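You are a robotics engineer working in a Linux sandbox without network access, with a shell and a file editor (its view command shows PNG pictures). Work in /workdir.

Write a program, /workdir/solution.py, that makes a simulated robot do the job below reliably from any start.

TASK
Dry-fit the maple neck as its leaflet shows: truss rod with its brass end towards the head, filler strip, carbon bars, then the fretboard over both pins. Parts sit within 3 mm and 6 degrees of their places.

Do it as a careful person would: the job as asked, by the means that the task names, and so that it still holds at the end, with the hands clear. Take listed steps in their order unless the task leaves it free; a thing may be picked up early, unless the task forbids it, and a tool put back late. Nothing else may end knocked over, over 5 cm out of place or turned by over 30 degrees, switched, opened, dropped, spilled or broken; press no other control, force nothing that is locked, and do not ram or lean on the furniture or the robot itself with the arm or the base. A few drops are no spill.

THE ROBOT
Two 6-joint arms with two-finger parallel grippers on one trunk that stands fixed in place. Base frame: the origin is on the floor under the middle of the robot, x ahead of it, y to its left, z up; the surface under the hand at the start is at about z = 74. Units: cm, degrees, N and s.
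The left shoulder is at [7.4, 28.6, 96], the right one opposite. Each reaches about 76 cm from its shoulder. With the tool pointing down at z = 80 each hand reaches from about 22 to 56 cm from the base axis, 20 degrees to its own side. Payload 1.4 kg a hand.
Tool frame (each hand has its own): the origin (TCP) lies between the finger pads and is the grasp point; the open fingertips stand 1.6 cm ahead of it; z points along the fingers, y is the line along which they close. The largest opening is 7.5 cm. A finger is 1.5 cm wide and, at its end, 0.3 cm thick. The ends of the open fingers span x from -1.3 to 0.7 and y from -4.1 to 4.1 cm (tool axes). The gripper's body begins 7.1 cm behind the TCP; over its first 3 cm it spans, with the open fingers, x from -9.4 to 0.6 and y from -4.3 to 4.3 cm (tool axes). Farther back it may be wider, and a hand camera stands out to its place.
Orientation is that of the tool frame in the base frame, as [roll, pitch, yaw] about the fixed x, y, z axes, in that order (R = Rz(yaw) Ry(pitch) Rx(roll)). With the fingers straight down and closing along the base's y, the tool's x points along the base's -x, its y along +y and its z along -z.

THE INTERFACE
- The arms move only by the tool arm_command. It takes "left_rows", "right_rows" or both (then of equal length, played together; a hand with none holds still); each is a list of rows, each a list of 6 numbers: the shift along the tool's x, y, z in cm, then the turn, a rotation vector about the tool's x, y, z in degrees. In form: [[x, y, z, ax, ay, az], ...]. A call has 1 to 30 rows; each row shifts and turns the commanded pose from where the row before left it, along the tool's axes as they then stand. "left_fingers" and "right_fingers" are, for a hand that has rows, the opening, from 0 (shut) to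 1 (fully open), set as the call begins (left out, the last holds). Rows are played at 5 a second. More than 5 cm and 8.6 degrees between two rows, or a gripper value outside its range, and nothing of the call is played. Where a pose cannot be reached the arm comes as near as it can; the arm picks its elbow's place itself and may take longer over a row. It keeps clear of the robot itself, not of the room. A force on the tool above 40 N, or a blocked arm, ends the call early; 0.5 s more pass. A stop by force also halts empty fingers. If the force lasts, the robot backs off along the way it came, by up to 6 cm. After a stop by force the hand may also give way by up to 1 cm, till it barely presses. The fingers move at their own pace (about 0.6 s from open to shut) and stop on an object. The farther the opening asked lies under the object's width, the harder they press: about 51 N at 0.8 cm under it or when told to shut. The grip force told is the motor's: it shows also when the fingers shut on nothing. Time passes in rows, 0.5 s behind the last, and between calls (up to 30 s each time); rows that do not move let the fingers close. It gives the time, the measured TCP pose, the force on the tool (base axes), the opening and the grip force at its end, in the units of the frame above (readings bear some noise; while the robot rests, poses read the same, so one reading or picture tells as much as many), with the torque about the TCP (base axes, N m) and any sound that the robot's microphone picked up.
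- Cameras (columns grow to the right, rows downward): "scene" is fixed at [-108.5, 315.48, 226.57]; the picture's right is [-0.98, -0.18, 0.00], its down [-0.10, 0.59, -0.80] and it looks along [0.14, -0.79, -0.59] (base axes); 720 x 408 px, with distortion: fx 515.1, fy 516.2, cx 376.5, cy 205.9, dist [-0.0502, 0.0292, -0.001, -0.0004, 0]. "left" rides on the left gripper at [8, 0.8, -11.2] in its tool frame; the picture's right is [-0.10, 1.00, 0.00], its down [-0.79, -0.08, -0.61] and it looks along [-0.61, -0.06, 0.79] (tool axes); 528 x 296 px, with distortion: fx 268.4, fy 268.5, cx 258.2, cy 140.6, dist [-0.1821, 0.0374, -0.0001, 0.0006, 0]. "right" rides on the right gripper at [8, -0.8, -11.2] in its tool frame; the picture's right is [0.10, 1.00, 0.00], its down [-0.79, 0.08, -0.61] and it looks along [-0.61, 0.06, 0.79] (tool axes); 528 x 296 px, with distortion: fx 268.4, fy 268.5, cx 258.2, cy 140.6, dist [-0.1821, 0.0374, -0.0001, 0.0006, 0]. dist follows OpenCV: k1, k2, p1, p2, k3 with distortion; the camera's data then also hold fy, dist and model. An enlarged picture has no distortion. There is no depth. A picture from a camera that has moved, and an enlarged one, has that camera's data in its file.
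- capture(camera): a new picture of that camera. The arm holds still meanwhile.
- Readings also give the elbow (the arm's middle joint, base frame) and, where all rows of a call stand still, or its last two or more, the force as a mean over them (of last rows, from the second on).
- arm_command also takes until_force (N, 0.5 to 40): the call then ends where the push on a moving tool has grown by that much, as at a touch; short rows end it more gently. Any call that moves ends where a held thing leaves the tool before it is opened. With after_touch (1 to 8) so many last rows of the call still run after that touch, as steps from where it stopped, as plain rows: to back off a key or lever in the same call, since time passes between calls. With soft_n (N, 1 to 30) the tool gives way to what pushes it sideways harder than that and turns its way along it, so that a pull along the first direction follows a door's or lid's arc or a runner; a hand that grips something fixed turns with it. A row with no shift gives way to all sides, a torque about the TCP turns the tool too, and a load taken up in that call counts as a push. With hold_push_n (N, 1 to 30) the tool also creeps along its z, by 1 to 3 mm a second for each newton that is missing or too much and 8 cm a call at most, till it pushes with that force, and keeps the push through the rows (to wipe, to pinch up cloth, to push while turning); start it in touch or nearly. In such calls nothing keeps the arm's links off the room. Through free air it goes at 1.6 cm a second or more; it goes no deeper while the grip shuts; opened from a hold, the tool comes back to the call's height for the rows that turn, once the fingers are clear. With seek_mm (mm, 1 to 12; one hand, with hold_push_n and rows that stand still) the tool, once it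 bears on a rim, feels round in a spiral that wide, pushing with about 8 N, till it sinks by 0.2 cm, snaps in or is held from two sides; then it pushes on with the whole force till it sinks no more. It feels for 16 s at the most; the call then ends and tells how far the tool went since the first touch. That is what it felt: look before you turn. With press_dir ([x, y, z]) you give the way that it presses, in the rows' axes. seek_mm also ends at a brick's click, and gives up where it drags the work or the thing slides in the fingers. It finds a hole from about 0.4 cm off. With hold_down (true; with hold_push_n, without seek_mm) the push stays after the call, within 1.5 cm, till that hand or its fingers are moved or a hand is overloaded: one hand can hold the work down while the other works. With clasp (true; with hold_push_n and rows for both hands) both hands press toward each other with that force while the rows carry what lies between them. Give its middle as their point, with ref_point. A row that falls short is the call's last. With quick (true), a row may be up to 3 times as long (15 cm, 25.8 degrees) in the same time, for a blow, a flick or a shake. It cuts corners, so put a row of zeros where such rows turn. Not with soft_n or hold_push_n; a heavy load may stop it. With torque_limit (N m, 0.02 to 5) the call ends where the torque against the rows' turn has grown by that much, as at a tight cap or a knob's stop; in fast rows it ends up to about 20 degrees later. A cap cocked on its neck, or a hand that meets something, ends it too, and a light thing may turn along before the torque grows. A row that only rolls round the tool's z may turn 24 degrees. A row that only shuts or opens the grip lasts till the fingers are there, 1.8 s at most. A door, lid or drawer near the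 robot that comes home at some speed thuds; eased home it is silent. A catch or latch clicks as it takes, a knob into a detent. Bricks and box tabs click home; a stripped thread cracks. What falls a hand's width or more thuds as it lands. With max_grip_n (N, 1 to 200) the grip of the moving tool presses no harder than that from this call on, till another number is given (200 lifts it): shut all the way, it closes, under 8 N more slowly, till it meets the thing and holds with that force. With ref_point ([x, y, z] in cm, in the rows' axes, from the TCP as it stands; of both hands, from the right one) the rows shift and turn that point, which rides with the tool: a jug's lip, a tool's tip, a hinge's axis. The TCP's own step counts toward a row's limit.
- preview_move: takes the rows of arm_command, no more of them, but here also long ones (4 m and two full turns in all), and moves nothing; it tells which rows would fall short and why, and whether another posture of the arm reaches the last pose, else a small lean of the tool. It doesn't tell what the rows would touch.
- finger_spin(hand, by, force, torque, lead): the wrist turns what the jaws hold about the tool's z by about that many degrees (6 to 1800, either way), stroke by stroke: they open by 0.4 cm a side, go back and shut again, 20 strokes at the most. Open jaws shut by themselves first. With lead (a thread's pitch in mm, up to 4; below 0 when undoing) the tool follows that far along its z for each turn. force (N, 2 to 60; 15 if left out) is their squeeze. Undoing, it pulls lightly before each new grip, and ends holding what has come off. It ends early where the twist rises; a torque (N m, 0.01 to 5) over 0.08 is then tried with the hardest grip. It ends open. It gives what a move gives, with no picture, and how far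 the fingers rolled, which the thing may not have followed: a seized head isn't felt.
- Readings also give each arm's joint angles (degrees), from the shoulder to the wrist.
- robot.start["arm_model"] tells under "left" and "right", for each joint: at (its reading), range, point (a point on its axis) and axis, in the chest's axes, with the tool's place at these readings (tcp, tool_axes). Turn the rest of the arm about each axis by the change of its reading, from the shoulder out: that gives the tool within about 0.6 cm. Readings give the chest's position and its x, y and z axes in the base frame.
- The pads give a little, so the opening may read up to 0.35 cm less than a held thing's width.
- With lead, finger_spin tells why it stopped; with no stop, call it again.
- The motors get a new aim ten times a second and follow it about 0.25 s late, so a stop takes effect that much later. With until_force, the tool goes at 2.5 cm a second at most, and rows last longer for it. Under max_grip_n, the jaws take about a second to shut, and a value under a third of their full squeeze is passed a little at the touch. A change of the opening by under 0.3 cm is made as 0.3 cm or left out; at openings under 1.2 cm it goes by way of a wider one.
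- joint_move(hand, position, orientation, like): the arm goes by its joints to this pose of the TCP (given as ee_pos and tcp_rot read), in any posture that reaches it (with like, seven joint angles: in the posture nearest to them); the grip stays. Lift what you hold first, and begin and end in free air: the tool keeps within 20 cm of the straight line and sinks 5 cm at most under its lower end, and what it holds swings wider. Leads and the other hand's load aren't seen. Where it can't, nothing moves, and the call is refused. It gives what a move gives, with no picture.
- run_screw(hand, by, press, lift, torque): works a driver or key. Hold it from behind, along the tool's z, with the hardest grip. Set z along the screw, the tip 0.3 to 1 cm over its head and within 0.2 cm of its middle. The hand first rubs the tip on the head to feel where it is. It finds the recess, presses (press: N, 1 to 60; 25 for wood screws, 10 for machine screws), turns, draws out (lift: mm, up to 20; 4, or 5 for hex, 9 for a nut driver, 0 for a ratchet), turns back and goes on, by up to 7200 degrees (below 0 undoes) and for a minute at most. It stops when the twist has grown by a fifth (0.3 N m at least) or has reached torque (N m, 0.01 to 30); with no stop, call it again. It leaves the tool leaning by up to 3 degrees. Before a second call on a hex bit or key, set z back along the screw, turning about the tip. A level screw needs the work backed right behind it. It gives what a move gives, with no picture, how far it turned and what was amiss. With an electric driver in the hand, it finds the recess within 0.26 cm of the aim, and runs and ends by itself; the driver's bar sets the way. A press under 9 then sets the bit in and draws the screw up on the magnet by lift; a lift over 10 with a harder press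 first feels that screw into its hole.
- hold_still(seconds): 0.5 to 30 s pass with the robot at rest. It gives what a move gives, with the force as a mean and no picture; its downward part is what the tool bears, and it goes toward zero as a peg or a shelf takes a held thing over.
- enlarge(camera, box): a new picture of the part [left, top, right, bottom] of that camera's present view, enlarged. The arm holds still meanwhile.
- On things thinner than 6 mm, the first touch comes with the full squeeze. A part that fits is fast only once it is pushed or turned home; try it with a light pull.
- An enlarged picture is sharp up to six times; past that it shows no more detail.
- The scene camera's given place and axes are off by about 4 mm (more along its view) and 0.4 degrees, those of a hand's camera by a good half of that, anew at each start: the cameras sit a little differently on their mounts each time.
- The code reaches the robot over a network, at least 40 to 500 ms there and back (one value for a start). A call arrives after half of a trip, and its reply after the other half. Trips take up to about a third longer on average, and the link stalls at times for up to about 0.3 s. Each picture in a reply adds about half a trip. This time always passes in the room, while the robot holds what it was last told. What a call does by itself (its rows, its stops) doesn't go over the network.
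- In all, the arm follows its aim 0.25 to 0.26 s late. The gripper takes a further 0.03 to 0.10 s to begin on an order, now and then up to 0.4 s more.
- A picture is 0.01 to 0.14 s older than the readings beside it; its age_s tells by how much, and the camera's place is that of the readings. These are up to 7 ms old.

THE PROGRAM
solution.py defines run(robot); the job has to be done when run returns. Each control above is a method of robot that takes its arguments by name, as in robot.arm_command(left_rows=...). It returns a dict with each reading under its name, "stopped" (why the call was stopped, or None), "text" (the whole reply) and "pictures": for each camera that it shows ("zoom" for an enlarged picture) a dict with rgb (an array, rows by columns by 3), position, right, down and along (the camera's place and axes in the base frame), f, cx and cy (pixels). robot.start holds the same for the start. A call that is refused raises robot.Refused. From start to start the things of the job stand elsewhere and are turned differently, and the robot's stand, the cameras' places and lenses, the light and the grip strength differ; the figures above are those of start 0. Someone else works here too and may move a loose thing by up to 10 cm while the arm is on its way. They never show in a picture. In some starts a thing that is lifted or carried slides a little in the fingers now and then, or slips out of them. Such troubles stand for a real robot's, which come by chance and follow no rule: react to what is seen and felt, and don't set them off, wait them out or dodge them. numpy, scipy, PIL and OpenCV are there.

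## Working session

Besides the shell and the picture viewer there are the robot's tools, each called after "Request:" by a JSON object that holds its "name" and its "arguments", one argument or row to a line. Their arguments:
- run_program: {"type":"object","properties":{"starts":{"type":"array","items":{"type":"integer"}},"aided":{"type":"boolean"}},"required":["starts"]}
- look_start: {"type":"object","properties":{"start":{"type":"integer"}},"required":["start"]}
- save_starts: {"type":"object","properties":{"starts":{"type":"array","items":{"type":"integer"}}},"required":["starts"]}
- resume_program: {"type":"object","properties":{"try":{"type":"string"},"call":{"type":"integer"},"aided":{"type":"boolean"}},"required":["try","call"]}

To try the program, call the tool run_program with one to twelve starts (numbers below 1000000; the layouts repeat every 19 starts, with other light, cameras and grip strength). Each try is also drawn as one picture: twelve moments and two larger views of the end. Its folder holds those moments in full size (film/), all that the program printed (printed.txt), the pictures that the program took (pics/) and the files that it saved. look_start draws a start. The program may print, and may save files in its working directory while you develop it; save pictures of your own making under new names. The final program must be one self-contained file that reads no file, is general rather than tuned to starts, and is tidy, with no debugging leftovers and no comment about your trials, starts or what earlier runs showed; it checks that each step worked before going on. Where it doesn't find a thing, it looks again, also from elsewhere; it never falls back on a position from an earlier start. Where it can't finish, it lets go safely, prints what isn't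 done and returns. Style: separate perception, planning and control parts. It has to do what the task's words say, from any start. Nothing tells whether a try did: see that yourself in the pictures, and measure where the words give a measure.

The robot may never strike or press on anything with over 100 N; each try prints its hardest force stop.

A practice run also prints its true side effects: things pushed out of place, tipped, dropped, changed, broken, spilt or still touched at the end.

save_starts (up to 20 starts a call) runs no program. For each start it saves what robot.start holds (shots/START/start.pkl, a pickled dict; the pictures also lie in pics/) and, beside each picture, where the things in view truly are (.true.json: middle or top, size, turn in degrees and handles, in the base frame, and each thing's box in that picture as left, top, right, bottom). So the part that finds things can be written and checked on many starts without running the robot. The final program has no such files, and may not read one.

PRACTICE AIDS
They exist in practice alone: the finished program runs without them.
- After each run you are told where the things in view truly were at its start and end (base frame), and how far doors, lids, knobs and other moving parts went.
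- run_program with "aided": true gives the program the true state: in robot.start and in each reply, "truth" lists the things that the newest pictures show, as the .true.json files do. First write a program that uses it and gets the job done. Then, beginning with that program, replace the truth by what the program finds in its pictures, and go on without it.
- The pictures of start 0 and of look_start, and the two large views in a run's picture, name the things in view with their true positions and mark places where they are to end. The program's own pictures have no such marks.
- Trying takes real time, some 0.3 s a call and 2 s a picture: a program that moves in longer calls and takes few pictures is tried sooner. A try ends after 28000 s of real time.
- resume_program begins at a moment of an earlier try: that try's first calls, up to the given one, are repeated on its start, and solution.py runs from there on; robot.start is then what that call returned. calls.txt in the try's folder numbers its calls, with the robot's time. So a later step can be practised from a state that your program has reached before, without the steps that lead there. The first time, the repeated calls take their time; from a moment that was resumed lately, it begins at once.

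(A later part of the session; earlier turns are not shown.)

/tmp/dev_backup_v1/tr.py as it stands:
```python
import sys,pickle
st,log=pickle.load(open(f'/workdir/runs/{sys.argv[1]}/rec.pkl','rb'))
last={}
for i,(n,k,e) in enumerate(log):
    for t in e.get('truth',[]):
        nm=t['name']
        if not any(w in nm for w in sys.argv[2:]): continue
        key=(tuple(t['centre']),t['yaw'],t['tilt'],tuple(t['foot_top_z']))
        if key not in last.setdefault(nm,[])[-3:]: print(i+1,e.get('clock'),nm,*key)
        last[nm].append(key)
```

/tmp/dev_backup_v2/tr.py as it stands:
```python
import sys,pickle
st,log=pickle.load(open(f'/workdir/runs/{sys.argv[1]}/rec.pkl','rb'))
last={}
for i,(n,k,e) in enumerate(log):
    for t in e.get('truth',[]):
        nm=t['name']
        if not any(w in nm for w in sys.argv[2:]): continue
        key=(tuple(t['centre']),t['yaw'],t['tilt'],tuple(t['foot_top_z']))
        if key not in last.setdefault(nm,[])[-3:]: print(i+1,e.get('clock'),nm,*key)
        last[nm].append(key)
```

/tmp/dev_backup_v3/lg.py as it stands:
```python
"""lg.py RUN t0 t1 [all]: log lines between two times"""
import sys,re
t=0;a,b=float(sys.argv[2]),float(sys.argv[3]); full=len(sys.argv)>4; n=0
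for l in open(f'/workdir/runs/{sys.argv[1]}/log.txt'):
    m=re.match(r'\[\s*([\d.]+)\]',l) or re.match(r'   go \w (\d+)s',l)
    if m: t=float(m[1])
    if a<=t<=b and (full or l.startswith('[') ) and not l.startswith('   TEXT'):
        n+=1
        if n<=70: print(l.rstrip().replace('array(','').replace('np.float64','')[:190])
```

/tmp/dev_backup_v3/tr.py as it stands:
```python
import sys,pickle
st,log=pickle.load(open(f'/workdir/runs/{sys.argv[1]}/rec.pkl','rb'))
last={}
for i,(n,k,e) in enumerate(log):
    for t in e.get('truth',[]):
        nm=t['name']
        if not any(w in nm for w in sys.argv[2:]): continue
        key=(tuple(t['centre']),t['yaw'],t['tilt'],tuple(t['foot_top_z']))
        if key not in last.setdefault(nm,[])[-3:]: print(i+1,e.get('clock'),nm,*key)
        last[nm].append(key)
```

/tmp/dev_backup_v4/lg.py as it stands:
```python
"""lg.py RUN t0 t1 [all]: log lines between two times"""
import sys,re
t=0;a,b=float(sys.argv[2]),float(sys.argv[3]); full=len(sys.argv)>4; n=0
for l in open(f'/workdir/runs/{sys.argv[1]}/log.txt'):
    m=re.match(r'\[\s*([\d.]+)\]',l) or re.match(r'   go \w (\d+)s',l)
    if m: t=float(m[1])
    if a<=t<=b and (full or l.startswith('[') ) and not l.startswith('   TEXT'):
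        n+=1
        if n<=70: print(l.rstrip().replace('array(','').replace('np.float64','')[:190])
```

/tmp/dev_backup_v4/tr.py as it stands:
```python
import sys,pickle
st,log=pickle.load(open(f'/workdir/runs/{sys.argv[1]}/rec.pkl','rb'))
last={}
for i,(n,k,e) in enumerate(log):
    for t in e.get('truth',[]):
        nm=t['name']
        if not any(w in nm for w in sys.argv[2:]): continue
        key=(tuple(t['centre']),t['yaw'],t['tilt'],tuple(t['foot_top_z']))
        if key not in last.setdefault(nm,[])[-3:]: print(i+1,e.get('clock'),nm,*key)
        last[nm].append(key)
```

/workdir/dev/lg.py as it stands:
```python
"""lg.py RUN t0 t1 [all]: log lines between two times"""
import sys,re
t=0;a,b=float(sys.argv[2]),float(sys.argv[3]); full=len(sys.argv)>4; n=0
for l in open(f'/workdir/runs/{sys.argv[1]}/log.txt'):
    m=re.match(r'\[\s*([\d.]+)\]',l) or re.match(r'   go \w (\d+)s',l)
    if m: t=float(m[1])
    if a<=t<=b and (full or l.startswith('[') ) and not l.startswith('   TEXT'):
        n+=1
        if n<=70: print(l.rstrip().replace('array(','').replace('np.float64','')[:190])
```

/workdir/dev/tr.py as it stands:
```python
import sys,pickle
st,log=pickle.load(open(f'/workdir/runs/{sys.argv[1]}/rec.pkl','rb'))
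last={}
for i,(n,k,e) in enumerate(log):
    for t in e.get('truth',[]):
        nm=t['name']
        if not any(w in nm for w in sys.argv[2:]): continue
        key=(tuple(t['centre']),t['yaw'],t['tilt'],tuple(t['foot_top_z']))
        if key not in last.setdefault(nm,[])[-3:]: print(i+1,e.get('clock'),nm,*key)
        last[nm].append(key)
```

Request:
{"name": "run_program", "arguments": {
  "starts": [250,251,252,253,254,255,256,257,258,259,267,286],
  "aided": true
}}

```text
start 250: the program ran to its end; ended at 476 s after 399 calls; force stops 0; side effects: none; picture: runs/060_start250/film.png
truly, at the start (base frame, cm): truss rod middle [34.9, -8.9, 75.7], turned -95.0 degrees; mahogany filler strip middle [29.0, -8.3, 75.5], turned -95.0 degrees; carbon bar middle [32.0, -8.7, 75.7], turned -95.0 degrees; carbon bar middle [37.8, -10.1, 75.7], turned -95.0 degrees; slotted fretboard middle [59.4, -8.1, 75.5], turned -90.0 degrees; strip rest middle [33.5, -8.4, 74.7], turned -95.0 degrees; tuner bushing middle [31.5, 30.5, 75.6], turned -5.0 degrees; tuner bushing middle [31.5, 33.7, 75.6], turned -22.0 degrees; fretboard rest middle [59.4, -8.1, 74.6], turned -90.0 degrees; tuner bushing middle [31.5, 36.9, 75.6], turned -39.0 degrees; bushing block middle [31.5, 38.5, 74.8], turned -90.0 degrees; tuner bushing middle [31.5, 40.1, 75.6], turned -56.0 degrees; slotted bone nut middle [36.8, 38.5, 74.5], turned -86.0 degrees
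truly, at the end (base frame, cm): slotted fretboard middle [49.0, -5.0, 77.7], turned -90.0 degrees; bushing block middle [31.5, 38.5, 74.8], turned -90.0 degrees; strip rest middle [33.0, -8.4, 74.7], turned -95.0 degrees; fretboard rest middle [59.3, -8.1, 74.6], turned -90.0 degrees
[ 55.6] retry rod
[ 91.2] rod r there True proud [] []
[161.5] filler r there True proud [] [-0.1 -0.1]
[230.0] bar r there True proud [] []
[303.2] bar r there True proud [] []
[405.8] left True [ 2.2  -0.78  0.1   2.19 -0.88  0.39  2.18 -0.99  0.68]
[469.4] left True [0.01 0.03 0.09 0.01 0.01 0.06 0.01 0.   0.02]
real 715 sim 475.6 at 14:06:50

start 251: the program ran to its end; ended at 414 s after 296 calls; force stops 0; side effects: none; picture: runs/060_start251/film.png
truly, at the start (base frame, cm): truss rod middle [39.5, -3.1, 75.7], turned -40.0 degrees; mahogany filler strip middle [35.6, -7.7, 75.5], turned -40.0 degrees; carbon bar middle [37.6, -5.5, 75.7], turned -40.0 degrees; carbon bar middle [42.0, -1.4, 75.7], turned -40.0 degrees; slotted fretboard middle [46.4, 25.9, 75.5], turned -48.0 degrees; strip rest middle [38.2, -4.1, 74.7], turned -40.0 degrees; fretboard rest middle [46.4, 25.9, 74.6], turned -48.0 degrees; neck leaflet middle [61.3, 33.3, 87.3], turned -44.0 degrees
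truly, at the end (base frame, cm): slotted fretboard middle [38.2, 17.0, 77.7], turned -45.0 degrees; fretboard rest middle [46.4, 25.8, 74.6], turned -48.0 degrees; strip rest middle [38.2, -4.0, 74.7], turned -40.0 degrees; neck leaflet middle [61.3, 33.3, 87.3], turned -44.0 degrees; bushing block middle [-5.0, 35.4, 74.8], turned -45.0 degrees
[ 82.0] rod l there True proud [] []
[163.5] filler l there True proud [] [0.04 0.04]
[237.1] bar l there True proud [] []
[310.1] bar l there True proud [] []
[404.3] left True [-0.04 -0.    0.05 -0.04  0.03  0.07 -0.03  0.07  0.1 ]
real 628 sim 414.3 at 14:04:53

start 252: the program ran to its end; ended at 487 s after 427 calls; force stops 0; side effects: none; picture: runs/060_start252/film.png
truly, at the start (base frame, cm): truss rod middle [40.7, -17.2, 75.7], turned -83.0 degrees; mahogany filler strip middle [34.7, -17.9, 75.5], turned -83.0 degrees; carbon bar middle [37.7, -17.6, 75.7], turned -83.0 degrees; carbon bar middle [43.8, -17.6, 75.7], turned -83.0 degrees; slotted fretboard middle [65.0, -15.0, 75.5], turned -91.0 degrees; strip rest middle [39.2, -17.0, 74.7], turned -83.0 degrees; tuner bushing middle [36.5, 25.5, 75.6], turned -5.0 degrees; tuner bushing middle [36.5, 28.7, 75.6], turned -22.0 degrees; tuner bushing middle [36.5, 31.9, 75.6], turned -39.0 degrees; fretboard rest middle [65.0, -15.0, 74.6], turned -91.0 degrees; bushing block middle [36.5, 33.5, 74.8], turned -90.0 degrees; tuner bushing middle [36.5, 35.1, 75.6], turned -56.0 degrees; slotted bone nut middle [41.8, 33.5, 74.5], turned -86.0 degrees
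truly, at the end (base frame, cm): slotted fretboard middle [54.0, -10.0, 77.7], turned -90.0 degrees; tuner bushing middle [36.5, 28.7, 75.6], turned -22.0 degrees; tuner bushing middle [36.5, 25.5, 75.6], turned -5.0 degrees; bushing block middle [36.5, 33.5, 74.8], turned -90.0 degrees; slotted bone nut middle [41.8, 33.5, 74.5], turned -86.0 degrees; strip rest middle [38.8, -17.0, 74.7], turned -83.0 degrees; gold tuner middle [38.6, 48.5, 76.0], turned -90.0 degrees; gold tuner middle [38.6, 54.4, 76.0], turned -95.0 degrees; gold tuner middle [38.7, 59.8, 76.0], turned -78.0 degrees
[ 80.5] rod r there True proud [] []
[140.1] retry filler
[154.9] retry filler
[190.4] filler r there True proud [] [-0.06 -0.08]
[229.1] retry bar
[240.5] retry bar
[272.4] bar r there True proud [] []
[334.0] bar r there True proud [] []
[412.2] left True [ 2.23 -0.3   0.09  2.22 -0.41  0.39  2.21 -0.52  0.68]
[480.4] left True [0.02 0.03 0.1  0.02 0.03 0.07 0.02 0.02 0.04]
real 740 sim 486.7 at 14:07:15

start 253: the program ran to its end; ended at 469 s after 312 calls; force stops 0; side effects: none; picture: runs/060_start253/film.png
truly, at the start (base frame, cm): truss rod middle [41.4, 0.8, 75.7], turned -40.0 degrees; mahogany filler strip middle [37.6, -3.8, 75.5], turned -40.0 degrees; carbon bar middle [39.6, -1.5, 75.7], turned -40.0 degrees; carbon bar middle [44.0, 2.6, 75.7], turned -40.0 degrees; slotted fretboard middle [53.3, 23.5, 75.5], turned -45.0 degrees; strip rest middle [40.2, -0.1, 74.7], turned -40.0 degrees; fretboard rest middle [53.3, 23.5, 74.6], turned -45.0 degrees; bushing block middle [2.1, 35.4, 74.8], turned -45.0 degrees; neck leaflet middle [61.7, 38.8, 87.3], turned -46.0 degrees
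truly, at the end (base frame, cm): slotted fretboard middle [45.2, 17.0, 77.7], turned -45.0 degrees; bushing block middle [2.1, 35.4, 74.8], turned -45.0 degrees; fretboard rest middle [53.3, 23.5, 74.6], turned -45.0 degrees; strip rest middle [40.2, -0.1, 74.7], turned -40.0 degrees; neck leaflet middle [61.7, 38.8, 87.3], turned -46.0 degrees
[ 98.4] rod l there True proud [] []
[157.6] retry filler
[193.1] filler l there True proud [] [0. 0.]
[279.4] bar l there True proud [] []
[358.2] bar l there True proud [] []
[461.0] left True [-0.01  0.06  0.06 -0.02  0.    0.07 -0.02 -0.06  0.09]
real 651 sim 468.7 at 14:05:46

start 254: the program ran to its end; ended at 377 s after 346 calls; force stops 0; side effects: none; picture: runs/060_start254/film.png
truly, at the start (base frame, cm): truss rod middle [40.5, 3.9, 75.7], turned -51.0 degrees; mahogany filler strip middle [35.9, 0.1, 75.5], turned -51.0 degrees; carbon bar middle [38.3, 2.0, 75.7], turned -51.0 degrees; carbon bar middle [43.4, 5.2, 75.7], turned -51.0 degrees; slotted fretboard middle [56.4, 21.9, 75.5], turned -45.0 degrees; strip rest middle [39.2, 3.2, 74.7], turned -51.0 degrees; fretboard rest middle [56.4, 21.9, 74.6], turned -45.0 degrees; bushing block middle [2.1, 35.4, 74.8], turned -45.0 degrees
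truly, at the end (base frame, cm): slotted fretboard middle [45.3, 17.0, 77.7], turned -45.0 degrees; bushing block middle [2.1, 35.4, 74.8], turned -45.0 degrees; strip rest middle [39.1, 3.2, 74.7], turned -51.0 degrees; fretboard rest middle [56.3, 21.9, 74.6], turned -44.0 degrees; neck leaflet middle [63.7, 39.3, 87.3], turned -44.0 degrees; gold tuner middle [-7.0, 47.4, 76.0], turned -45.0 degrees
[ 78.8] rod l there True proud [] []
[144.6] retry filler
[184.2] filler l there True proud [] [0.16 0.16]
[246.4] bar l there True proud [] []
[302.2] bar l there True proud [] []
[370.0] left True [0.   0.06 0.06 0.   0.05 0.05 0.   0.04 0.05]
real 612 sim 376.6 at 14:04:37

start 255: the program ran to its end; ended at 549 s after 495 calls; force stops 0; side effects: none; picture: runs/060_start255/film.png
truly, at the start (base frame, cm): truss rod middle [41.7, -13.0, 75.7], turned -93.0 degrees; mahogany filler strip middle [35.7, -12.6, 75.5], turned -93.0 degrees; carbon bar middle [38.7, -12.9, 75.7], turned -93.0 degrees; carbon bar middle [44.7, -14.0, 75.7], turned -93.0 degrees; slotted fretboard middle [65.1, -10.8, 75.5], turned -88.0 degrees; strip rest middle [40.2, -12.5, 74.7], turned -93.0 degrees; tuner bushing middle [36.5, 35.5, 75.6], turned -5.0 degrees; tuner bushing middle [36.5, 38.7, 75.6], turned -22.0 degrees
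truly, at the end (base frame, cm): slotted fretboard middle [54.0, 0.0, 77.7], turned -90.0 degrees; bushing block middle [36.5, 43.5, 74.8], turned -90.0 degrees; strip rest middle [39.4, -12.5, 74.7], turned -93.0 degrees
[ 58.6] retry rod
[ 95.4] rod r there True proud [] []
[162.9] filler r there True proud [] [0.04 0.04]
[204.8] retry bar
[238.7] bar r there True proud [] []
[278.7] retry bar
[317.4] bar r there True proud [] []
[429.7] left True [ 2.47 -0.31  0.09  2.44 -0.62  0.37  2.41 -0.94  0.66]
[475.9] left True [ 2.37 -0.46  0.69  2.38 -0.39  0.37  2.39 -0.33  0.04]
[543.1] left True [-0.   -0.02  0.05 -0.   -0.03  0.07 -0.   -0.03  0.09]
real 819 sim 549.2 at 14:09:05

start 256: the program ran to its end; ended at 565 s after 447 calls; force stops 0; side effects: none; picture: runs/060_start256/film.png
truly, at the start (base frame, cm): truss rod middle [40.9, 3.7, 75.7], turned -87.0 degrees; mahogany filler strip middle [34.9, 3.4, 75.5], turned -87.0 degrees; carbon bar middle [37.9, 3.5, 75.7], turned -87.0 degrees; carbon bar middle [44.0, 3.0, 75.7], turned -87.0 degrees; slotted fretboard middle [64.7, 0.8, 75.5], turned -91.0 degrees; strip rest middle [39.4, 4.0, 74.7], turned -87.0 degrees; tuner bushing middle [36.5, 35.5, 75.6], turned -5.0 degrees; tuner bushing middle [36.5, 38.7, 75.6], turned -22.0 degrees; tuner bushing middle [36.5, 41.9, 75.6], turned -39.0 degrees; bushing block middle [36.5, 43.5, 74.8], turned -90.0 degrees; tuner bushing middle [36.5, 45.1, 75.6], turned -56.0 degrees; slotted bone nut middle [41.8, 43.5, 74.5], turned -86.0 degrees; fretboard rest middle [64.7, 0.8, 74.6], turned -91.0 degrees; tuner bushing middle [36.5, 48.3, 75.6], turned -73.0 degrees
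truly, at the end (base frame, cm): slotted fretboard middle [54.0, 0.0, 77.7], turned -90.0 degrees; bushing block middle [36.5, 43.5, 74.8], turned -90.0 degrees; strip rest middle [39.1, 4.0, 74.7], turned -87.0 degrees
[ 86.5] rod l there True proud [] []
[172.8] filler l there True proud [] [0.06 0.06]
[240.6] bar l there True proud [] []
[316.1] bar l there True proud [] []
[368.3] TROUBLE the fretboard is no longer where it was
[477.9] left True [ 2.35 -0.73  0.69  2.36 -0.63  0.38  2.37 -0.53  0.08]
[557.7] left True [ 0.05 -0.02  0.06  0.05  0.    0.07  0.05  0.02  0.07]
real 797 sim 564.4 at 14:08:45

start 257: the program ran to its end; ended at 1568 s after 1015 calls; force stops 0; side effects: none; picture: runs/060_start257/film.png
truly, at the start (base frame, cm): truss rod middle [31.8, -23.0, 75.7], turned -95.0 degrees; mahogany filler strip middle [25.8, -22.5, 75.5], turned -95.0 degrees; carbon bar middle [28.8, -22.9, 75.7], turned -95.0 degrees; carbon bar middle [34.7, -24.1, 75.7], turned -95.0 degrees; slotted fretboard middle [56.1, -12.9, 75.5], turned -88.0 degrees; tuner bushing middle [26.5, 20.5, 75.6], turned -5.0 degrees; strip rest middle [30.3, -22.6, 74.7], turned -95.0 degrees; tuner bushing middle [26.5, 23.7, 75.6], turned -22.0 degrees; tuner bushing middle [26.5, 26.9, 75.6], turned -39.0 degrees; bushing block middle [26.5, 28.5, 74.8], turned -90.0 degrees; slotted bone nut middle [31.8, 28.5, 74.5], turned -86.0 degrees; tuner bushing middle [26.5, 30.1, 75.6], turned -56.0 degrees; fretboard rest middle [56.1, -12.9, 74.6], turned -88.0 degrees; tuner bushing middle [26.5, 33.3, 75.6], turned -73.0 degrees; tuner bushing middle [26.5, 36.5, 75.6], turned -90.0 degrees
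truly, at the end (base frame, cm): slotted fretboard middle [44.0, -15.0, 77.7], turned -90.0 degrees; tuner bushing middle [26.5, 26.9, 75.6], turned -39.0 degrees; tuner bushing middle [26.5, 30.1, 75.6], turned -56.0 degrees; tuner bushing middle [26.5, 23.7, 75.6], turned -22.0 degrees; tuner bushing middle [26.5, 33.3, 75.6], turned -73.0 degrees; bushing block middle [26.5, 28.5, 74.8], turned -90.0 degrees; tuner bushing middle [26.5, 20.5, 75.6], turned -5.0 degrees; slotted bone nut middle [31.8, 28.5, 74.5], turned -86.0 degrees; tuner bushing middle [26.5, 36.5, 75.6], turned -90.0 degrees; strip rest middle [28.3, -23.3, 74.7], turned -87.0 degrees; gold tuner middle [28.6, 43.5, 76.0], turned -90.0 degrees; gold tuner middle [28.6, 49.4, 76.0], turned -95.0 degrees; gold tuner middle [28.6, 54.8, 76.0], turned -78.0 degrees; neck rest middle [54.0, 47.7, 75.0], turned -90.0 degrees; fretted mahogany neck middle [54.0, 48.5, 77.3], turned -90.0 degrees; fretboard rest middle [56.2, -12.9, 74.6], turned -88.0 degrees
[ 40.8] TROUBLE the right arm did not finish a move: stopped in row 4 (right hand): the held thing left the tool; the commanded pose is now the measured one
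[115.5] TROUBLE the fingers did not get to the truss rod
[157.8] DRAG right -10.91 [-0.05  0.1   1.9 ] 180.0
[235.9] TROUBLE the truss rod is caught by its corners, or another part with it
[276.9] DRAG right -11.8 [-0.43  0.15  1.92] 174.0
[314.5] TROUBLE the fingers did not get to the truss rod
[359.0] DRAG right -12.12 [-0.43  0.3   1.92] 174.0
[396.0] TROUBLE the fingers did not get to the truss rod
[440.5] DRAG right -12.04 [-0.43  0.15  1.92] 174.0
[477.6] TROUBLE the fingers did not get to the truss rod
[523.2] DRAG right -11.83 [-0.43  0.29  1.92] 174.0
[561.1] TROUBLE the fingers did not get to the truss rod
[606.2] DRAG right -12.06 [-0.43  0.15  1.92] 174.0
[621.3] TROUBLE the truss rod is no longer where it was
[686.1] TROUBLE the truss rod is not in the fingers
[749.9] TROUBLE the truss rod is caught by its corners, or another part with it
[793.8] DRAG right -10.03 [-0.05  0.1   1.9 ] 180.0
[884.6] TROUBLE the truss rod is not in the fingers
[941.7] TROUBLE the truss rod is caught by its corners, or another part with it
[990.0] DRAG right -12.79 [-0.05 -0.1   1.9 ] 180.0
[1130.3] rod r there True proud [] []
[1197.6] retry filler
[1230.8] filler r there True proud [] [-0.14 -0.14]
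[1312.7] bar r there True proud [] []
[1329.9] TROUBLE the second carbon bar is out of reach
[1398.2] PASS second carbon bar left True
[1471.8] bar r there True proud [] []
[1561.8] left True [ 0.03 -0.07  0.1   0.03 -0.06  0.07  0.03 -0.05  0.05]
real 1898 sim 1567.9 at 14:26:59

start 258: the program ran to its end; ended at 456 s after 351 calls; force stops 0; side effects: none; picture: runs/060_start258/film.png
truly, at the start (base frame, cm): truss rod middle [35.1, 2.3, 75.7], turned -91.0 degrees; mahogany filler strip middle [29.1, 2.4, 75.5], turned -91.0 degrees; carbon bar middle [32.1, 2.3, 75.7], turned -91.0 degrees; carbon bar middle [38.1, 1.4, 75.7], turned -91.0 degrees; slotted fretboard middle [60.6, -7.2, 75.5], turned -88.0 degrees; strip rest middle [33.6, 2.7, 74.7], turned -91.0 degrees; tuner bushing middle [31.5, 35.5, 75.6], turned -5.0 degrees; tuner bushing middle [31.5, 38.7, 75.6], turned -22.0 degrees; tuner bushing middle [31.5, 41.9, 75.6], turned -39.0 degrees; bushing block middle [31.5, 43.5, 74.8], turned -90.0 degrees; tuner bushing middle [31.5, 45.1, 75.6], turned -56.0 degrees; slotted bone nut middle [36.8, 43.5, 74.5], turned -86.0 degrees; tuner bushing middle [31.5, 48.3, 75.6], turned -73.0 degrees; fretboard rest middle [60.6, -7.2, 74.6], turned -88.0 degrees; tuner bushing middle [31.5, 51.5, 75.6], turned -90.0 degrees
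truly, at the end (base frame, cm): slotted fretboard middle [49.0, 0.0, 77.7], turned -90.0 degrees; bushing block middle [31.5, 43.5, 74.8], turned -90.0 degrees; strip rest middle [33.3, 2.7, 74.7], turned -91.0 degrees; fretboard rest middle [60.5, -7.2, 74.6], turned -88.0 degrees
[ 81.0] rod l there True proud [] []
[148.3] filler l there True proud [] [-0.04 -0.04]
[214.7] bar l there True proud [] []
[285.7] bar l there True proud [] []
[374.3] left True [ 2.21 -0.77  0.07  2.21 -0.75  0.39  2.21 -0.73  0.7 ]
[449.1] left True [ 0.01  0.05  0.07  0.    0.01  0.06  0.   -0.02  0.05]
real 687 sim 455.4 at 14:05:52

start 259: the program ran to its end; ended at 520 s after 345 calls; force stops 0; side effects: none; picture: runs/060_start259/film.png
truly, at the start (base frame, cm): truss rod middle [30.3, -17.3, 75.7], turned -91.0 degrees; mahogany filler strip middle [24.3, -17.1, 75.5], turned -91.0 degrees; carbon bar middle [27.3, -17.3, 75.7], turned -91.0 degrees; carbon bar middle [33.3, -18.2, 75.7], turned -91.0 degrees; slotted fretboard middle [55.8, -10.9, 75.5], turned -89.0 degrees; strip rest middle [28.8, -16.9, 74.7], turned -91.0 degrees; tuner bushing middle [26.5, 25.5, 75.6], turned -5.0 degrees; tuner bushing middle [26.5, 28.7, 75.6], turned -22.0 degrees; tuner bushing middle [26.5, 31.9, 75.6], turned -39.0 degrees; fretboard rest middle [55.8, -10.9, 74.6], turned -89.0 degrees; bushing block middle [26.5, 33.5, 74.8], turned -90.0 degrees; slotted bone nut middle [31.8, 33.5, 74.5], turned -86.0 degrees; tuner bushing middle [26.5, 35.1, 75.6], turned -56.0 degrees; tuner bushing middle [26.5, 38.3, 75.6], turned -73.0 degrees
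truly, at the end (base frame, cm): slotted fretboard middle [44.0, -10.0, 77.7], turned -90.0 degrees; bushing block middle [26.5, 33.5, 74.8], turned -90.0 degrees; strip rest middle [28.6, -16.9, 74.7], turned -91.0 degrees; fretboard rest middle [55.8, -10.9, 74.6], turned -89.0 degrees; neck rest middle [54.0, 52.7, 75.0], turned -90.0 degrees; fretted mahogany neck middle [54.0, 53.5, 77.3], turned -90.0 degrees
[ 91.6] rod r there True proud [] []
[173.0] retry filler
[218.5] filler r there True proud [] [-0.06 -0.06]
[285.4] retry bar
[321.8] bar r there True proud [] []
[405.8] bar r there True proud [] []
[512.9] left True [ 0.01 -0.02  0.1   0.02  0.01  0.06  0.02  0.05  0.03]
real 722 sim 519.5 at 14:07:29

start 267: the program ran to its end; ended at 385 s after 312 calls; force stops 0; side effects: none; picture: runs/060_start267/film.png
truly, at the start (base frame, cm): truss rod middle [31.2, -19.8, 75.7], turned -137.0 degrees; mahogany filler strip middle [27.1, -15.4, 75.5], turned -137.0 degrees; carbon bar middle [29.1, -17.7, 75.7], turned -137.0 degrees; carbon bar middle [32.6, -22.6, 75.7], turned -137.0 degrees; slotted fretboard middle [44.4, -41.7, 75.5], turned -135.0 degrees; strip rest middle [30.4, -18.5, 74.7], turned -137.0 degrees; fretboard rest middle [44.4, -41.7, 74.6], turned -135.0 degrees; tuner bushing middle [50.9, 6.4, 75.6], turned -50.0 degrees; neck leaflet middle [57.5, -50.6, 87.3], turned -134.0 degrees; tuner bushing middle [53.2, 8.6, 75.6], turned -67.0 degrees; tuner bushing middle [55.4, 10.9, 75.6], turned -84.0 degrees; bushing block middle [56.6, 12.0, 74.8], turned -135.0 degrees; tuner bushing middle [57.7, 13.2, 75.6], turned -101.0 degrees; slotted bone nut middle [60.3, 8.3, 74.5], turned -131.0 degrees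; tuner bushing middle [60.0, 15.4, 75.6], turned -118.0 degrees
truly, at the end (base frame, cm): slotted fretboard middle [38.2, -31.1, 77.7], turned -135.0 degrees; strip rest middle [30.4, -18.5, 74.7], turned -136.0 degrees; fretboard rest middle [44.4, -41.7, 74.6], turned -135.0 degrees; tuner bushing middle [50.9, 6.4, 75.6], turned -50.0 degrees; tuner bushing middle [53.2, 8.6, 75.6], turned -67.0 degrees; neck leaflet middle [57.5, -50.6, 87.3], turned -134.0 degrees; tuner bushing middle [55.4, 10.9, 75.6], turned -84.0 degrees; tuner bushing middle [57.7, 13.2, 75.6], turned -101.0 degrees; bushing block middle [56.6, 12.0, 74.8], turned -135.0 degrees; tuner bushing middle [60.0, 15.4, 75.6], turned -118.0 degrees; tuner bushing middle [62.2, 17.7, 75.6], turned -135.0 degrees
[ 88.1] rod r there True proud [] []
[163.5] filler r there True proud [] [-0.04 -0.02]
[228.2] bar r there True proud [] []
[298.4] bar r there True proud [] []
[376.4] left True [ 0.02 -0.07  0.08  0.02  0.01  0.06  0.03  0.09  0.04]
real 578 sim 384.9 at 14:04:33

start 286: the program ran to its end; ended at 462 s after 337 calls; force stops 0; side effects: none; picture: runs/060_start286/film.png
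truly, at the start (base frame, cm): truss rod middle [31.2, -19.8, 75.7], turned -137.0 degrees; mahogany filler strip middle [27.1, -15.4, 75.5], turned -137.0 degrees; carbon bar middle [29.1, -17.7, 75.7], turned -137.0 degrees; carbon bar middle [32.6, -22.6, 75.7], turned -137.0 degrees; slotted fretboard middle [44.4, -41.7, 75.5], turned -135.0 degrees; fretboard rest middle [44.4, -41.7, 74.6], turned -135.0 degrees; strip rest middle [30.4, -18.5, 74.7], turned -137.0 degrees; neck leaflet middle [57.5, -50.6, 87.3], turned -134.0 degrees; tuner bushing middle [50.9, 6.4, 75.6], turned -50.0 degrees; tuner bushing middle [53.2, 8.6, 75.6], turned -67.0 degrees; tuner bushing middle [55.4, 10.9, 75.6], turned -84.0 degrees; bushing block middle [56.6, 12.0, 74.8], turned -135.0 degrees; tuner bushing middle [57.7, 13.2, 75.6], turned -101.0 degrees; slotted bone nut middle [60.3, 8.3, 74.5], turned -131.0 degrees; tuner bushing middle [60.0, 15.4, 75.6], turned -118.0 degrees
truly, at the end (base frame, cm): slotted fretboard middle [38.2, -31.1, 77.7], turned -135.0 degrees; strip rest middle [30.4, -18.5, 74.7], turned -137.0 degrees; fretboard rest middle [44.4, -41.7, 74.6], turned -135.0 degrees; tuner bushing middle [50.9, 6.4, 75.6], turned -50.0 degrees; tuner bushing middle [53.2, 8.6, 75.6], turned -67.0 degrees; tuner bushing middle [55.4, 10.9, 75.6], turned -84.0 degrees; neck leaflet middle [57.5, -50.6, 87.3], turned -134.0 degrees; tuner bushing middle [57.7, 13.2, 75.6], turned -101.0 degrees; bushing block middle [56.6, 12.0, 74.8], turned -135.0 degrees; tuner bushing middle [60.0, 15.4, 75.6], turned -118.0 degrees; tuner bushing middle [62.2, 17.7, 75.6], turned -135.0 degrees; slotted bone nut middle [60.3, 8.3, 74.5], turned -131.0 degrees
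[ 94.4] rod r there True proud [] []
[185.0] filler r there True proud [] [0.2  0.22]
[221.2] filler r there True proud [] [0.06 0.06]
[295.9] bar r there True proud [] []
[379.6] bar r there True proud [] []
[452.6] left True [ 0.   -0.03  0.06  0.    0.02  0.06  0.01  0.06  0.06]
real 674 sim 461.7 at 14:05:38
```

```bash
cd /workdir; python3 dev/seat.py 060; python3 dev/lg.py 060_start257 36 330 | grep -v "see \[" | cut -c1-170 | head -90
```

```text
250 rod(1.10 -0.00 76.3 t0 y0) str(-0.20 0.00 77.1 t0 y0) bar+(0.00 1.40 76.9 t0 y0) bar-(-0.10 -1.40 76.9 t0 y0)
251 rod(1.13 -0.00 76.3 t0 y0) str(0.00 0.00 77.1 t0 y0) bar+(0.07 1.34 76.9 t0 y0) bar-(0.14 -1.41 76.9 t0 y0)
252 rod(1.20 -0.00 76.3 t0 y0) str(-0.10 0.00 77.1 t0 y0) bar+(-0.10 1.40 76.9 t0 y0) bar-(0.10 -1.40 76.9 t0 y0)
253 rod(1.20 0.07 76.3 t0 y0) str(0.00 0.00 77.1 t0 y0) bar+(0.14 1.41 76.9 t0 y0) bar-(0.14 -1.27 76.9 t0 y0)
254 rod(1.13 -0.00 76.3 t0 y0) str(0.14 -0.00 77.1 t0 y0) bar+(0.14 1.41 76.9 t0 y0) bar-(0.14 -1.41 76.9 t0 y0)
255 rod(1.20 -0.00 76.3 t0 y0) str(0.00 0.00 77.1 t0 y0) bar+(-0.10 1.40 76.9 t0 y0) bar-(-0.10 -1.40 76.9 t0 y0)
256 rod(1.10 -0.00 76.3 t0 y0) str(0.00 0.00 77.1 t0 y0) bar+(0.10 1.40 76.9 t0 y0) bar-(0.10 -1.40 76.9 t0 y0)
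257 rod(1.10 -0.00 76.3 t0 y0) str(-0.20 0.00 77.1 t0 y0) bar+(-0.10 1.40 76.9 t0 y0) bar-(-0.10 -1.40 76.9 t180 y0)
258 rod(1.10 -0.00 76.3 t0 y0) str(-0.10 0.00 77.1 t0 y0) bar+(0.10 1.40 76.9 t0 y0) bar-(0.10 -1.40 76.9 t0 y0)
259 rod(1.20 -0.00 76.3 t0 y0) str(-0.10 0.00 77.1 t0 y0) bar+(-0.10 1.40 76.9 t0 y0) bar-(-0.00 -1.40 76.9 t0 y0)
267 rod(1.13 -0.00 76.3 t0 y0) str(-0.14 -0.00 77.1 t0 y0) bar+(0.00 1.41 76.9 t0 y0) bar-(-0.07 -1.34 76.9 t0 y0)
286 rod(1.13 -0.00 76.3 t0 y0) str(0.00 0.00 77.1 t0 y0) bar+(-0.07 1.34 76.9 t0 y0) bar-(-0.07 -1.48 76.9 t0 y0)
[ 36.8] truss rod in hand 0.51 [ 0.13 -0.02 -0.16] [0.17 0.03 0.28]
[ 40.8] TROUBLE the right arm did not finish a move: stopped in row 4 (right hand): the held thing left the tool; the commanded pose is now the measured one
[ 53.0]    colour r [ 0.04 -0.06]
[ 61.8] candidates [(0.71, [ 33.3, -21.1,  76.1]))]
[ 75.9]    votes 12.567423820495605
[ 75.9]    section -90 [ 33.82 -14.08  75.58] [ 33.   -28.06  75.54] 12.6
[ 79.2]    attitudes [34.2]
[ 85.0] examined [3, 3] True [ 33.4  -21.23  75.85] 3
[ 85.0] truss rod left [ 33.4  -21.23  75.85] grip [-8.35 -0.    1.3 ] [  0. -15.   0.]
[ 90.8] brass 1 [0.01 0.79 0.03 0.01]
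[ 94.3] grasp miss [ 0.3  -0.19  2.05]
[ 96.6] grasp miss [ 0.21 -0.03  0.32]
[ 99.5] grasp miss [0.16 0.14 1.55]
[101.7] grasp miss [-0.02  0.26  0.22]
[104.5] grasp miss [0.27 0.2  0.53]
[107.5] grasp miss [-0.36 -0.46  0.58]
[110.0] grasp miss [0.15 0.16 0.41]
[113.0] grasp miss [-0.2  -0.31  1.06]
[115.5] grasp miss [-0.05  0.28  0.34]
[115.5] TROUBLE the fingers did not get to the truss rod
[135.8] candidates [(0.86, [ 33.1, -21.2,  76.1]))]
[148.8]    votes 14.46275806427002
[148.8]    section -90 [ 33.52 -14.2   75.58] [ 32.88 -28.19  75.5 ] 14.5
[152.3]    attitudes [32.4]
[157.8] examined [3, 3] True [ 33.19 -21.32  75.88] 4
[157.8] DRAG right -10.91 [-0.05  0.1   1.9 ] 180.0
[173.5] grasp miss [ 0.29 -0.03  1.37]
[175.9] grasp miss [ 0.24 -0.16 -0.19]
[178.2] grasp miss [ 0.08  0.05 -0.02]
[181.5] dragged [ 0.03  0.3  -0.48]
[199.0] candidates [(0.87, [ 33.7, -21.3,  76.1]))]
[212.4]    votes 13.381961822509766
[212.4]    section -90 [ 33.76 -14.3   75.54] [ 33.08 -28.29  75.66] 13.4
[215.7]    attitudes [33.7]
[221.5] examined [3, 3] True [ 33.42 -21.36  75.87] 4
[221.5] truss rod right [ 33.42 -21.36  75.87] grip [7.95 0.   1.2 ] [0. 0. 0.]
[227.9] brass -1 [0.06 0.05 0.06 0.04]
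[231.7] grasp miss [ 0.44 -0.09  1.53]
[234.0] grasp miss [ 0.23  0.05 -0.04]
[235.9] thickness 0.50
[235.9] TROUBLE the truss rod is caught by its corners, or another part with it
[254.7] candidates [(0.87, [ 32.7, -21.7,  76.1]))]
[267.8]    votes 10.970297622680665
[267.8]    section 45 [ 33.1  -14.69  75.62] [ 32.2  -28.67  75.66] 11.0
[271.1]    attitudes [34.4]
[276.9] examined [3, 3] False [ 32.31 -21.52  76.08] 44
[276.9] DRAG right -11.8 [-0.43  0.15  1.92] 174.0
[295.8] grasp miss [0.1  1.13 0.93]
[298.1] grasp miss [0.08 1.04 0.96]
[300.5] grasp miss [0.11 1.07 1.04]
[302.8] grasp miss [0.06 1.22 0.88]
[305.1] grasp miss [0.15 1.19 1.09]
[307.5] grasp miss [0.13 1.04 0.97]
[309.8] grasp miss [0.19 0.87 1.07]
[312.2] grasp miss [0.14 1.16 1.06]
[314.5] grasp miss [0.08 1.18 1.01]
[314.5] TROUBLE the fingers did not get to the truss rod
```

```bash
cd /workdir; python3 dev/tr.py 060_start257 truss | awk '{print}' | head -60 | cut -c1-100
```

```text
1 2.5 truss rod (31.8, -23.0, 75.7) -95.0 0 (75.2, 76.1)
28 36.8 truss rod (31.8, -23.1, 81.4) -94.0 0 (80.9, 81.9)
33 39.9 truss rod (33.4, -21.8, 75.5) -95.0 90 (75.1, 75.9)
68 96.6 truss rod (33.3, -21.8, 75.5) -95.0 90 (75.1, 75.9)
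70 99.5 truss rod (33.2, -21.8, 75.5) -94.0 90 (75.1, 75.9)
72 101.7 truss rod (33.2, -21.8, 75.5) -94.0 90 (75.0, 75.9)
76 107.5 truss rod (33.1, -21.8, 75.5) -94.0 90 (75.1, 75.9)
78 110.0 truss rod (33.1, -21.8, 75.5) -94.0 90 (75.0, 75.9)
122 181.5 truss rod (33.3, -21.9, 75.5) -93.0 90 (75.1, 75.9)
123 184.4 truss rod (33.4, -21.9, 75.5) -93.0 90 (75.1, 75.9)
155 234.0 truss rod (33.4, -21.9, 75.5) -93.0 90 (75.0, 75.9)
157 235.9 truss rod (32.6, -22.0, 75.6) -95.0 48 (75.0, 76.3)
158 237.2 truss rod (32.6, -22.0, 75.6) -95.0 45 (75.0, 76.3)
159 240.1 truss rod (32.6, -22.0, 75.7) -95.0 46 (75.0, 76.3)
424 686.1 truss rod (33.9, -22.5, 75.5) -95.0 90 (75.1, 75.9)
460 749.9 truss rod (33.7, -22.5, 75.5) -94.0 87 (75.0, 76.1)
461 752.2 truss rod (33.9, -22.6, 75.7) -94.0 0 (75.2, 76.1)
501 820.3 truss rod (34.6, -22.6, 75.5) -91.0 90 (75.0, 75.9)
502 822.9 truss rod (34.6, -22.6, 75.5) -91.0 90 (75.1, 75.9)
537 884.6 truss rod (33.2, -21.9, 75.5) -89.0 90 (75.0, 75.9)
538 885.9 truss rod (32.9, -21.9, 75.5) -88.0 90 (75.1, 75.9)
573 941.7 truss rod (31.2, -22.2, 75.7) -87.0 0 (75.2, 76.1)
610 1008.8 truss rod (31.3, -22.2, 75.7) -87.0 0 (75.2, 76.1)
647 1073.9 truss rod (31.5, -22.1, 75.7) -86.0 1 (75.2, 76.2)
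649 1077.0 truss rod (31.6, -22.1, 81.6) -87.0 2 (80.8, 82.4)
654 1084.5 truss rod (31.7, -22.0, 81.6) -87.0 2 (80.7, 82.4)
655 1086.8 truss rod (44.0, -17.1, 82.0) -90.0 4 (80.8, 83.2)
656 1090.5 truss rod (44.0, -17.0, 82.0) -90.0 4 (80.8, 83.2)
659 None truss rod (44.0, -17.0, 82.0) -90.0 4 (80.8, 83.3)
660 1093.8 truss rod (43.9, -16.9, 78.6) -91.0 4 (77.4, 79.9)
663 1096.9 truss rod (44.1, -16.6, 78.8) -91.0 4 (77.7, 79.9)
666 1098.8 truss rod (43.5, -16.7, 78.5) -90.0 4 (77.4, 79.6)
669 1100.8 truss rod (44.0, -16.9, 78.6) -91.0 3 (77.7, 79.5)
672 1106.7 truss rod (43.9, -16.9, 78.3) -90.0 4 (77.0, 79.5)
675 1108.9 truss rod (43.9, -16.0, 77.9) -90.0 3 (77.0, 78.8)
677 None truss rod (43.9, -16.0, 77.9) -90.0 3 (76.9, 78.8)
678 1111.0 truss rod (44.0, -16.0, 77.7) -90.0 3 (76.9, 78.5)
681 1112.8 truss rod (44.0, -16.0, 77.4) -90.0 3 (76.7, 78.0)
682 None truss rod (44.0, -16.0, 77.3) -90.0 3 (76.7, 78.0)
684 1114.9 truss rod (44.0, -16.1, 77.1) -90.0 3 (76.5, 77.7)
688 1118.2 truss rod (44.0, -16.1, 76.3) -90.0 0 (75.8, 76.8)
```

```bash
cd /workdir; python3 dev/lg.py 060_start257 85 95 all | cut -c1-150 | head -14; python3 dev/lg.py 060_start257 221 232 all | cut -c1-150 | head -12; cat dev/sh.py; sed -n 60,119p dev/c5_find.py
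```

```text
   go r 85s #58 [ 29.  -41.9  85.7] dq [-39.1  -8.4  11.2 -18.7   0.   67.5] eq [-0.  -0.4  0.1  0.2  0.6  0.1] e [-0.16 -0.12  0.09] F [2.2, -0.3, -0
   pic 37 r z1.0 neck 148/0.99 |neck [ 0.14 -0.06 -0.02] [-0.11 -0.37  0.03]
   pic 38 r z2.6 rod 140/0.94/0.91 |rod [-0.08 -0.13  0.07] [ 0.3  -0.15 -0.17] |rod [-0.07  0.17  0.04] [-0.97  0.05  0.06]
[ 85.0] examined [3, 3] True [ 33.4  -21.23  75.85] 3
[ 85.0] truss rod left [ 33.4  -21.23  75.85] grip [-8.35 -0.    1.3 ] [  0. -15.   0.]
   go l 89s #61 [ 33.  -15.   84.5] dq [  9.   26.9 -39.9  13.1 -10.2 -53.1] eq [ 0.3 -0.2 -0.7  0.7 -0.3  0.6] e [-0.32 -0.29  0.53] F [-2.4, 5.0, 0.
   go r 91s #62 [ 27.5 -42.3  85.5] dq [-8.1 -7.8  9.3 -6.9 -9.3 -6.6] eq [ 0.1 -0.4  0.1 -0.1  0.  -0.1] e [0.05 0.01 0.11] F [2.5, -1.4, 0.8] gap 7.
   pic 39 r z1.0 neck 124/0.97 rod 114/0.84/0.93 |rod [-0.03 -0.07 -0.03] [ 0.53  0.02 -0.  ]
   pic 40 l z1.0 neck 177/1.00 rod 52/0.92/0.67 rod 53/0.92/0.69
   pic 41 r z2.5 rod 135/0.92/0.86
[ 90.8] see [3, 3, 3]
[ 90.8] brass 1 [0.01 0.79 0.03 0.01]
   go l 94s #66 [ 33.1 -15.   80. ] dq [-0.3  3.   6.2 -8.8  0.9 -0.2] eq [ 0.2 -0.6 -0.4  0.4 -0.7  0.4] e [-0.24 -0.37  0.68] F [0.5, 0.1, 1.5] gap 
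   pic 42 l z2.8 rod 64/1.00
   go r 222s #145 [ 29.2 -42.2  86.1] dq [-38.4  -8.3  10.9 -18.2   0.2  68.3] eq [-0.2 -0.5  0.   0.2  0.4 -0.4] e [-0.08 -0.25  0.19] F [3.8, -1.1, 
   pic 85 r z1.0 neck 145/0.99
   pic 86 r z2.6 rod 142/0.96/0.94 |rod [-0.04 -0.17  0.04] [0.83 0.09 0.07] |rod [-0.03  0.26  0.06] [-1.61 -0.02 -0.06]
[221.5] examined [3, 3] True [ 33.42 -21.36  75.87] 4
[221.5] truss rod right [ 33.42 -21.36  75.87] grip [7.95 0.   1.2 ] [0. 0. 0.]
   go r 226s #148 [ 32.5 -29.9  82.7] dq [ 38.    7.6   1.3  -0.4  11.1 -35.6] eq [-0.1  0.1  0.3 -0.4 -0.  -0.2] e [-0.07 -0.07 -0.17] F [1.4, -1.2, 
   go l 228s #149 [30.3 -0.8 86. ] dq [  3.  -10.4  17.2 -16.5   4.8   1.9] eq [ 0.2  0.1 -0.1  0.8 -0.2  0.3] e [-0.32  0.09 -0.14] F [2.8, -4.1, -0.
   pic 87 l z1.0 neck 263/1.00 rod 108/0.80/0.82 |rod [ 0.06 -0.1  -0.06] [0.63 0.03 0.07]
   pic 88 r z1.0 neck 226/1.00 rod 51/1.00 |neck [ 0.18  0.05 -0.01] [ 0.02 -0.25 -0.18]
   pic 89 l z2.5 neck 118/1.00 rod 138/1.00/1.00
[227.9] see [3, 2, 3]
[227.9] brass -1 [0.06 0.05 0.06 0.04]
import sys,cv2; sys.path.insert(0,'/workdir/dev')
from dbg import sheet
d=sys.argv[1]; d=d if d.startswith('v/') else f'runs/{d}/dbg'
ns=[]
for a in sys.argv[2:]:
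    if '-' in a: x,y=a.split('-'); ns+=list(range(int(x),int(y)+1))
    else: ns.append(int(a))
ims=[cv2.imread(f'/workdir/{d}/{n:03d}.jpg') for n in ns]
sheet([i for i in ims if i is not None],2 if len(ns)<=4 else 3,'/workdir/v/s.png')
        for angle in rad(np.arange(0, 180, 1.5)):
            turn = rotation(angle * Z_AXIS)[:2, :2]
            warp = np.c_[turn, centre - turn @ [size // 2, size // 2]]
            values, known = (cv2.warpAffine(layer, warp, (size, size), flags=cv2.INTER_LINEAR | cv2.WARP_INVERSE_MAP)
                             for layer in (self.colour, seen))
            rating = np.clip(pattern(*cv2.split(cv2.blur(values, (5, 1)))), 0, 1)
            rating = (cv2.dilate(rating, np.ones((3, 1))) - 0.4) * (cv2.erode(known, np.ones((7, 5))) > 0.99)
            inner, outer = (cv2.boxFilter(rating, -1, (n, 1), normalize=False) for n in (cells, cells + 16))
            score = cv2.blur((2 * inner - outer) / (0.6 * cells), (3, 3))
            for _ in range(count):
                _, top, _, (column, row) = cv2.minMaxLoc(score)
                score[max(row - 7, 0):row + 8] = -1
                place = self.CORNER + self.CELL * warp @ [column, row, 1]
                found.append((top, frame((*place, self.points[0, 0, 2]), angle * Z_AXIS)))
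        best = []
        for score, pose in sorted(found, key=lambda item: -item[0]):
            if score > 0.15 and len(best) < count and not any(overlap(pose, other, length) for _, other in best):
                best.append((score, pose))
        return best


def overlap(pose, other, length):
    """Whether two long things would lie along one another."""
    points = apply(inverse(other) @ pose, np.linspace(-0.5, 0.5, 21)[:, None] * length * X_AXIS)
    return ((np.abs(points[:, 1]) < 1.1) & (np.abs(points[:, 0]) < length / 2)).mean() > 0.3


def reversed_pose(pose):
    return pose @ frame(turn=np.pi * Z_AXIS)


def aside(layer, cells):
    return np.roll(layer, cells, axis=0)


def ridge(layer, cells=5):
    return layer - np.maximum(aside(layer, cells), aside(layer, -cells))


def likeness(kind, red, green, blue):
    """How well log colours, relative to the table's, suit this kind of part; from 0 to 1."""
    redder, bluer, scatter = {"rod": (-0.3, 0.66, 0.42), "filler": (0.68, -0.12, 0.12), "bar": (0.19, 0.16, 0.1),
                              "board": (0.48, 0.04, 0.1)}[kind]
    return np.exp(-0.5 * (np.hypot(red - green - redder, blue - green - bluer) / scatter) ** 4)


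def neck_pattern(red, green, blue):
    """Three dark channels between four bright lands."""
    groove = ridge(-(red + green) / 2, 3)
    return np.minimum(groove, np.minimum(aside(groove, 6), aside(groove, -6))) / 0.15


def rod_pattern(red, green, blue):
    return np.minimum(ridge(blue - red), blue - red - 0.15) / 0.25


def filler_pattern(red, green, blue):
    return np.minimum(ridge(red - green), red - green - 0.25) / 0.2
```

```bash
cd /workdir; python3 dev/sh.py 060_start257 40 42 88 90
```

```text
(no output)
```

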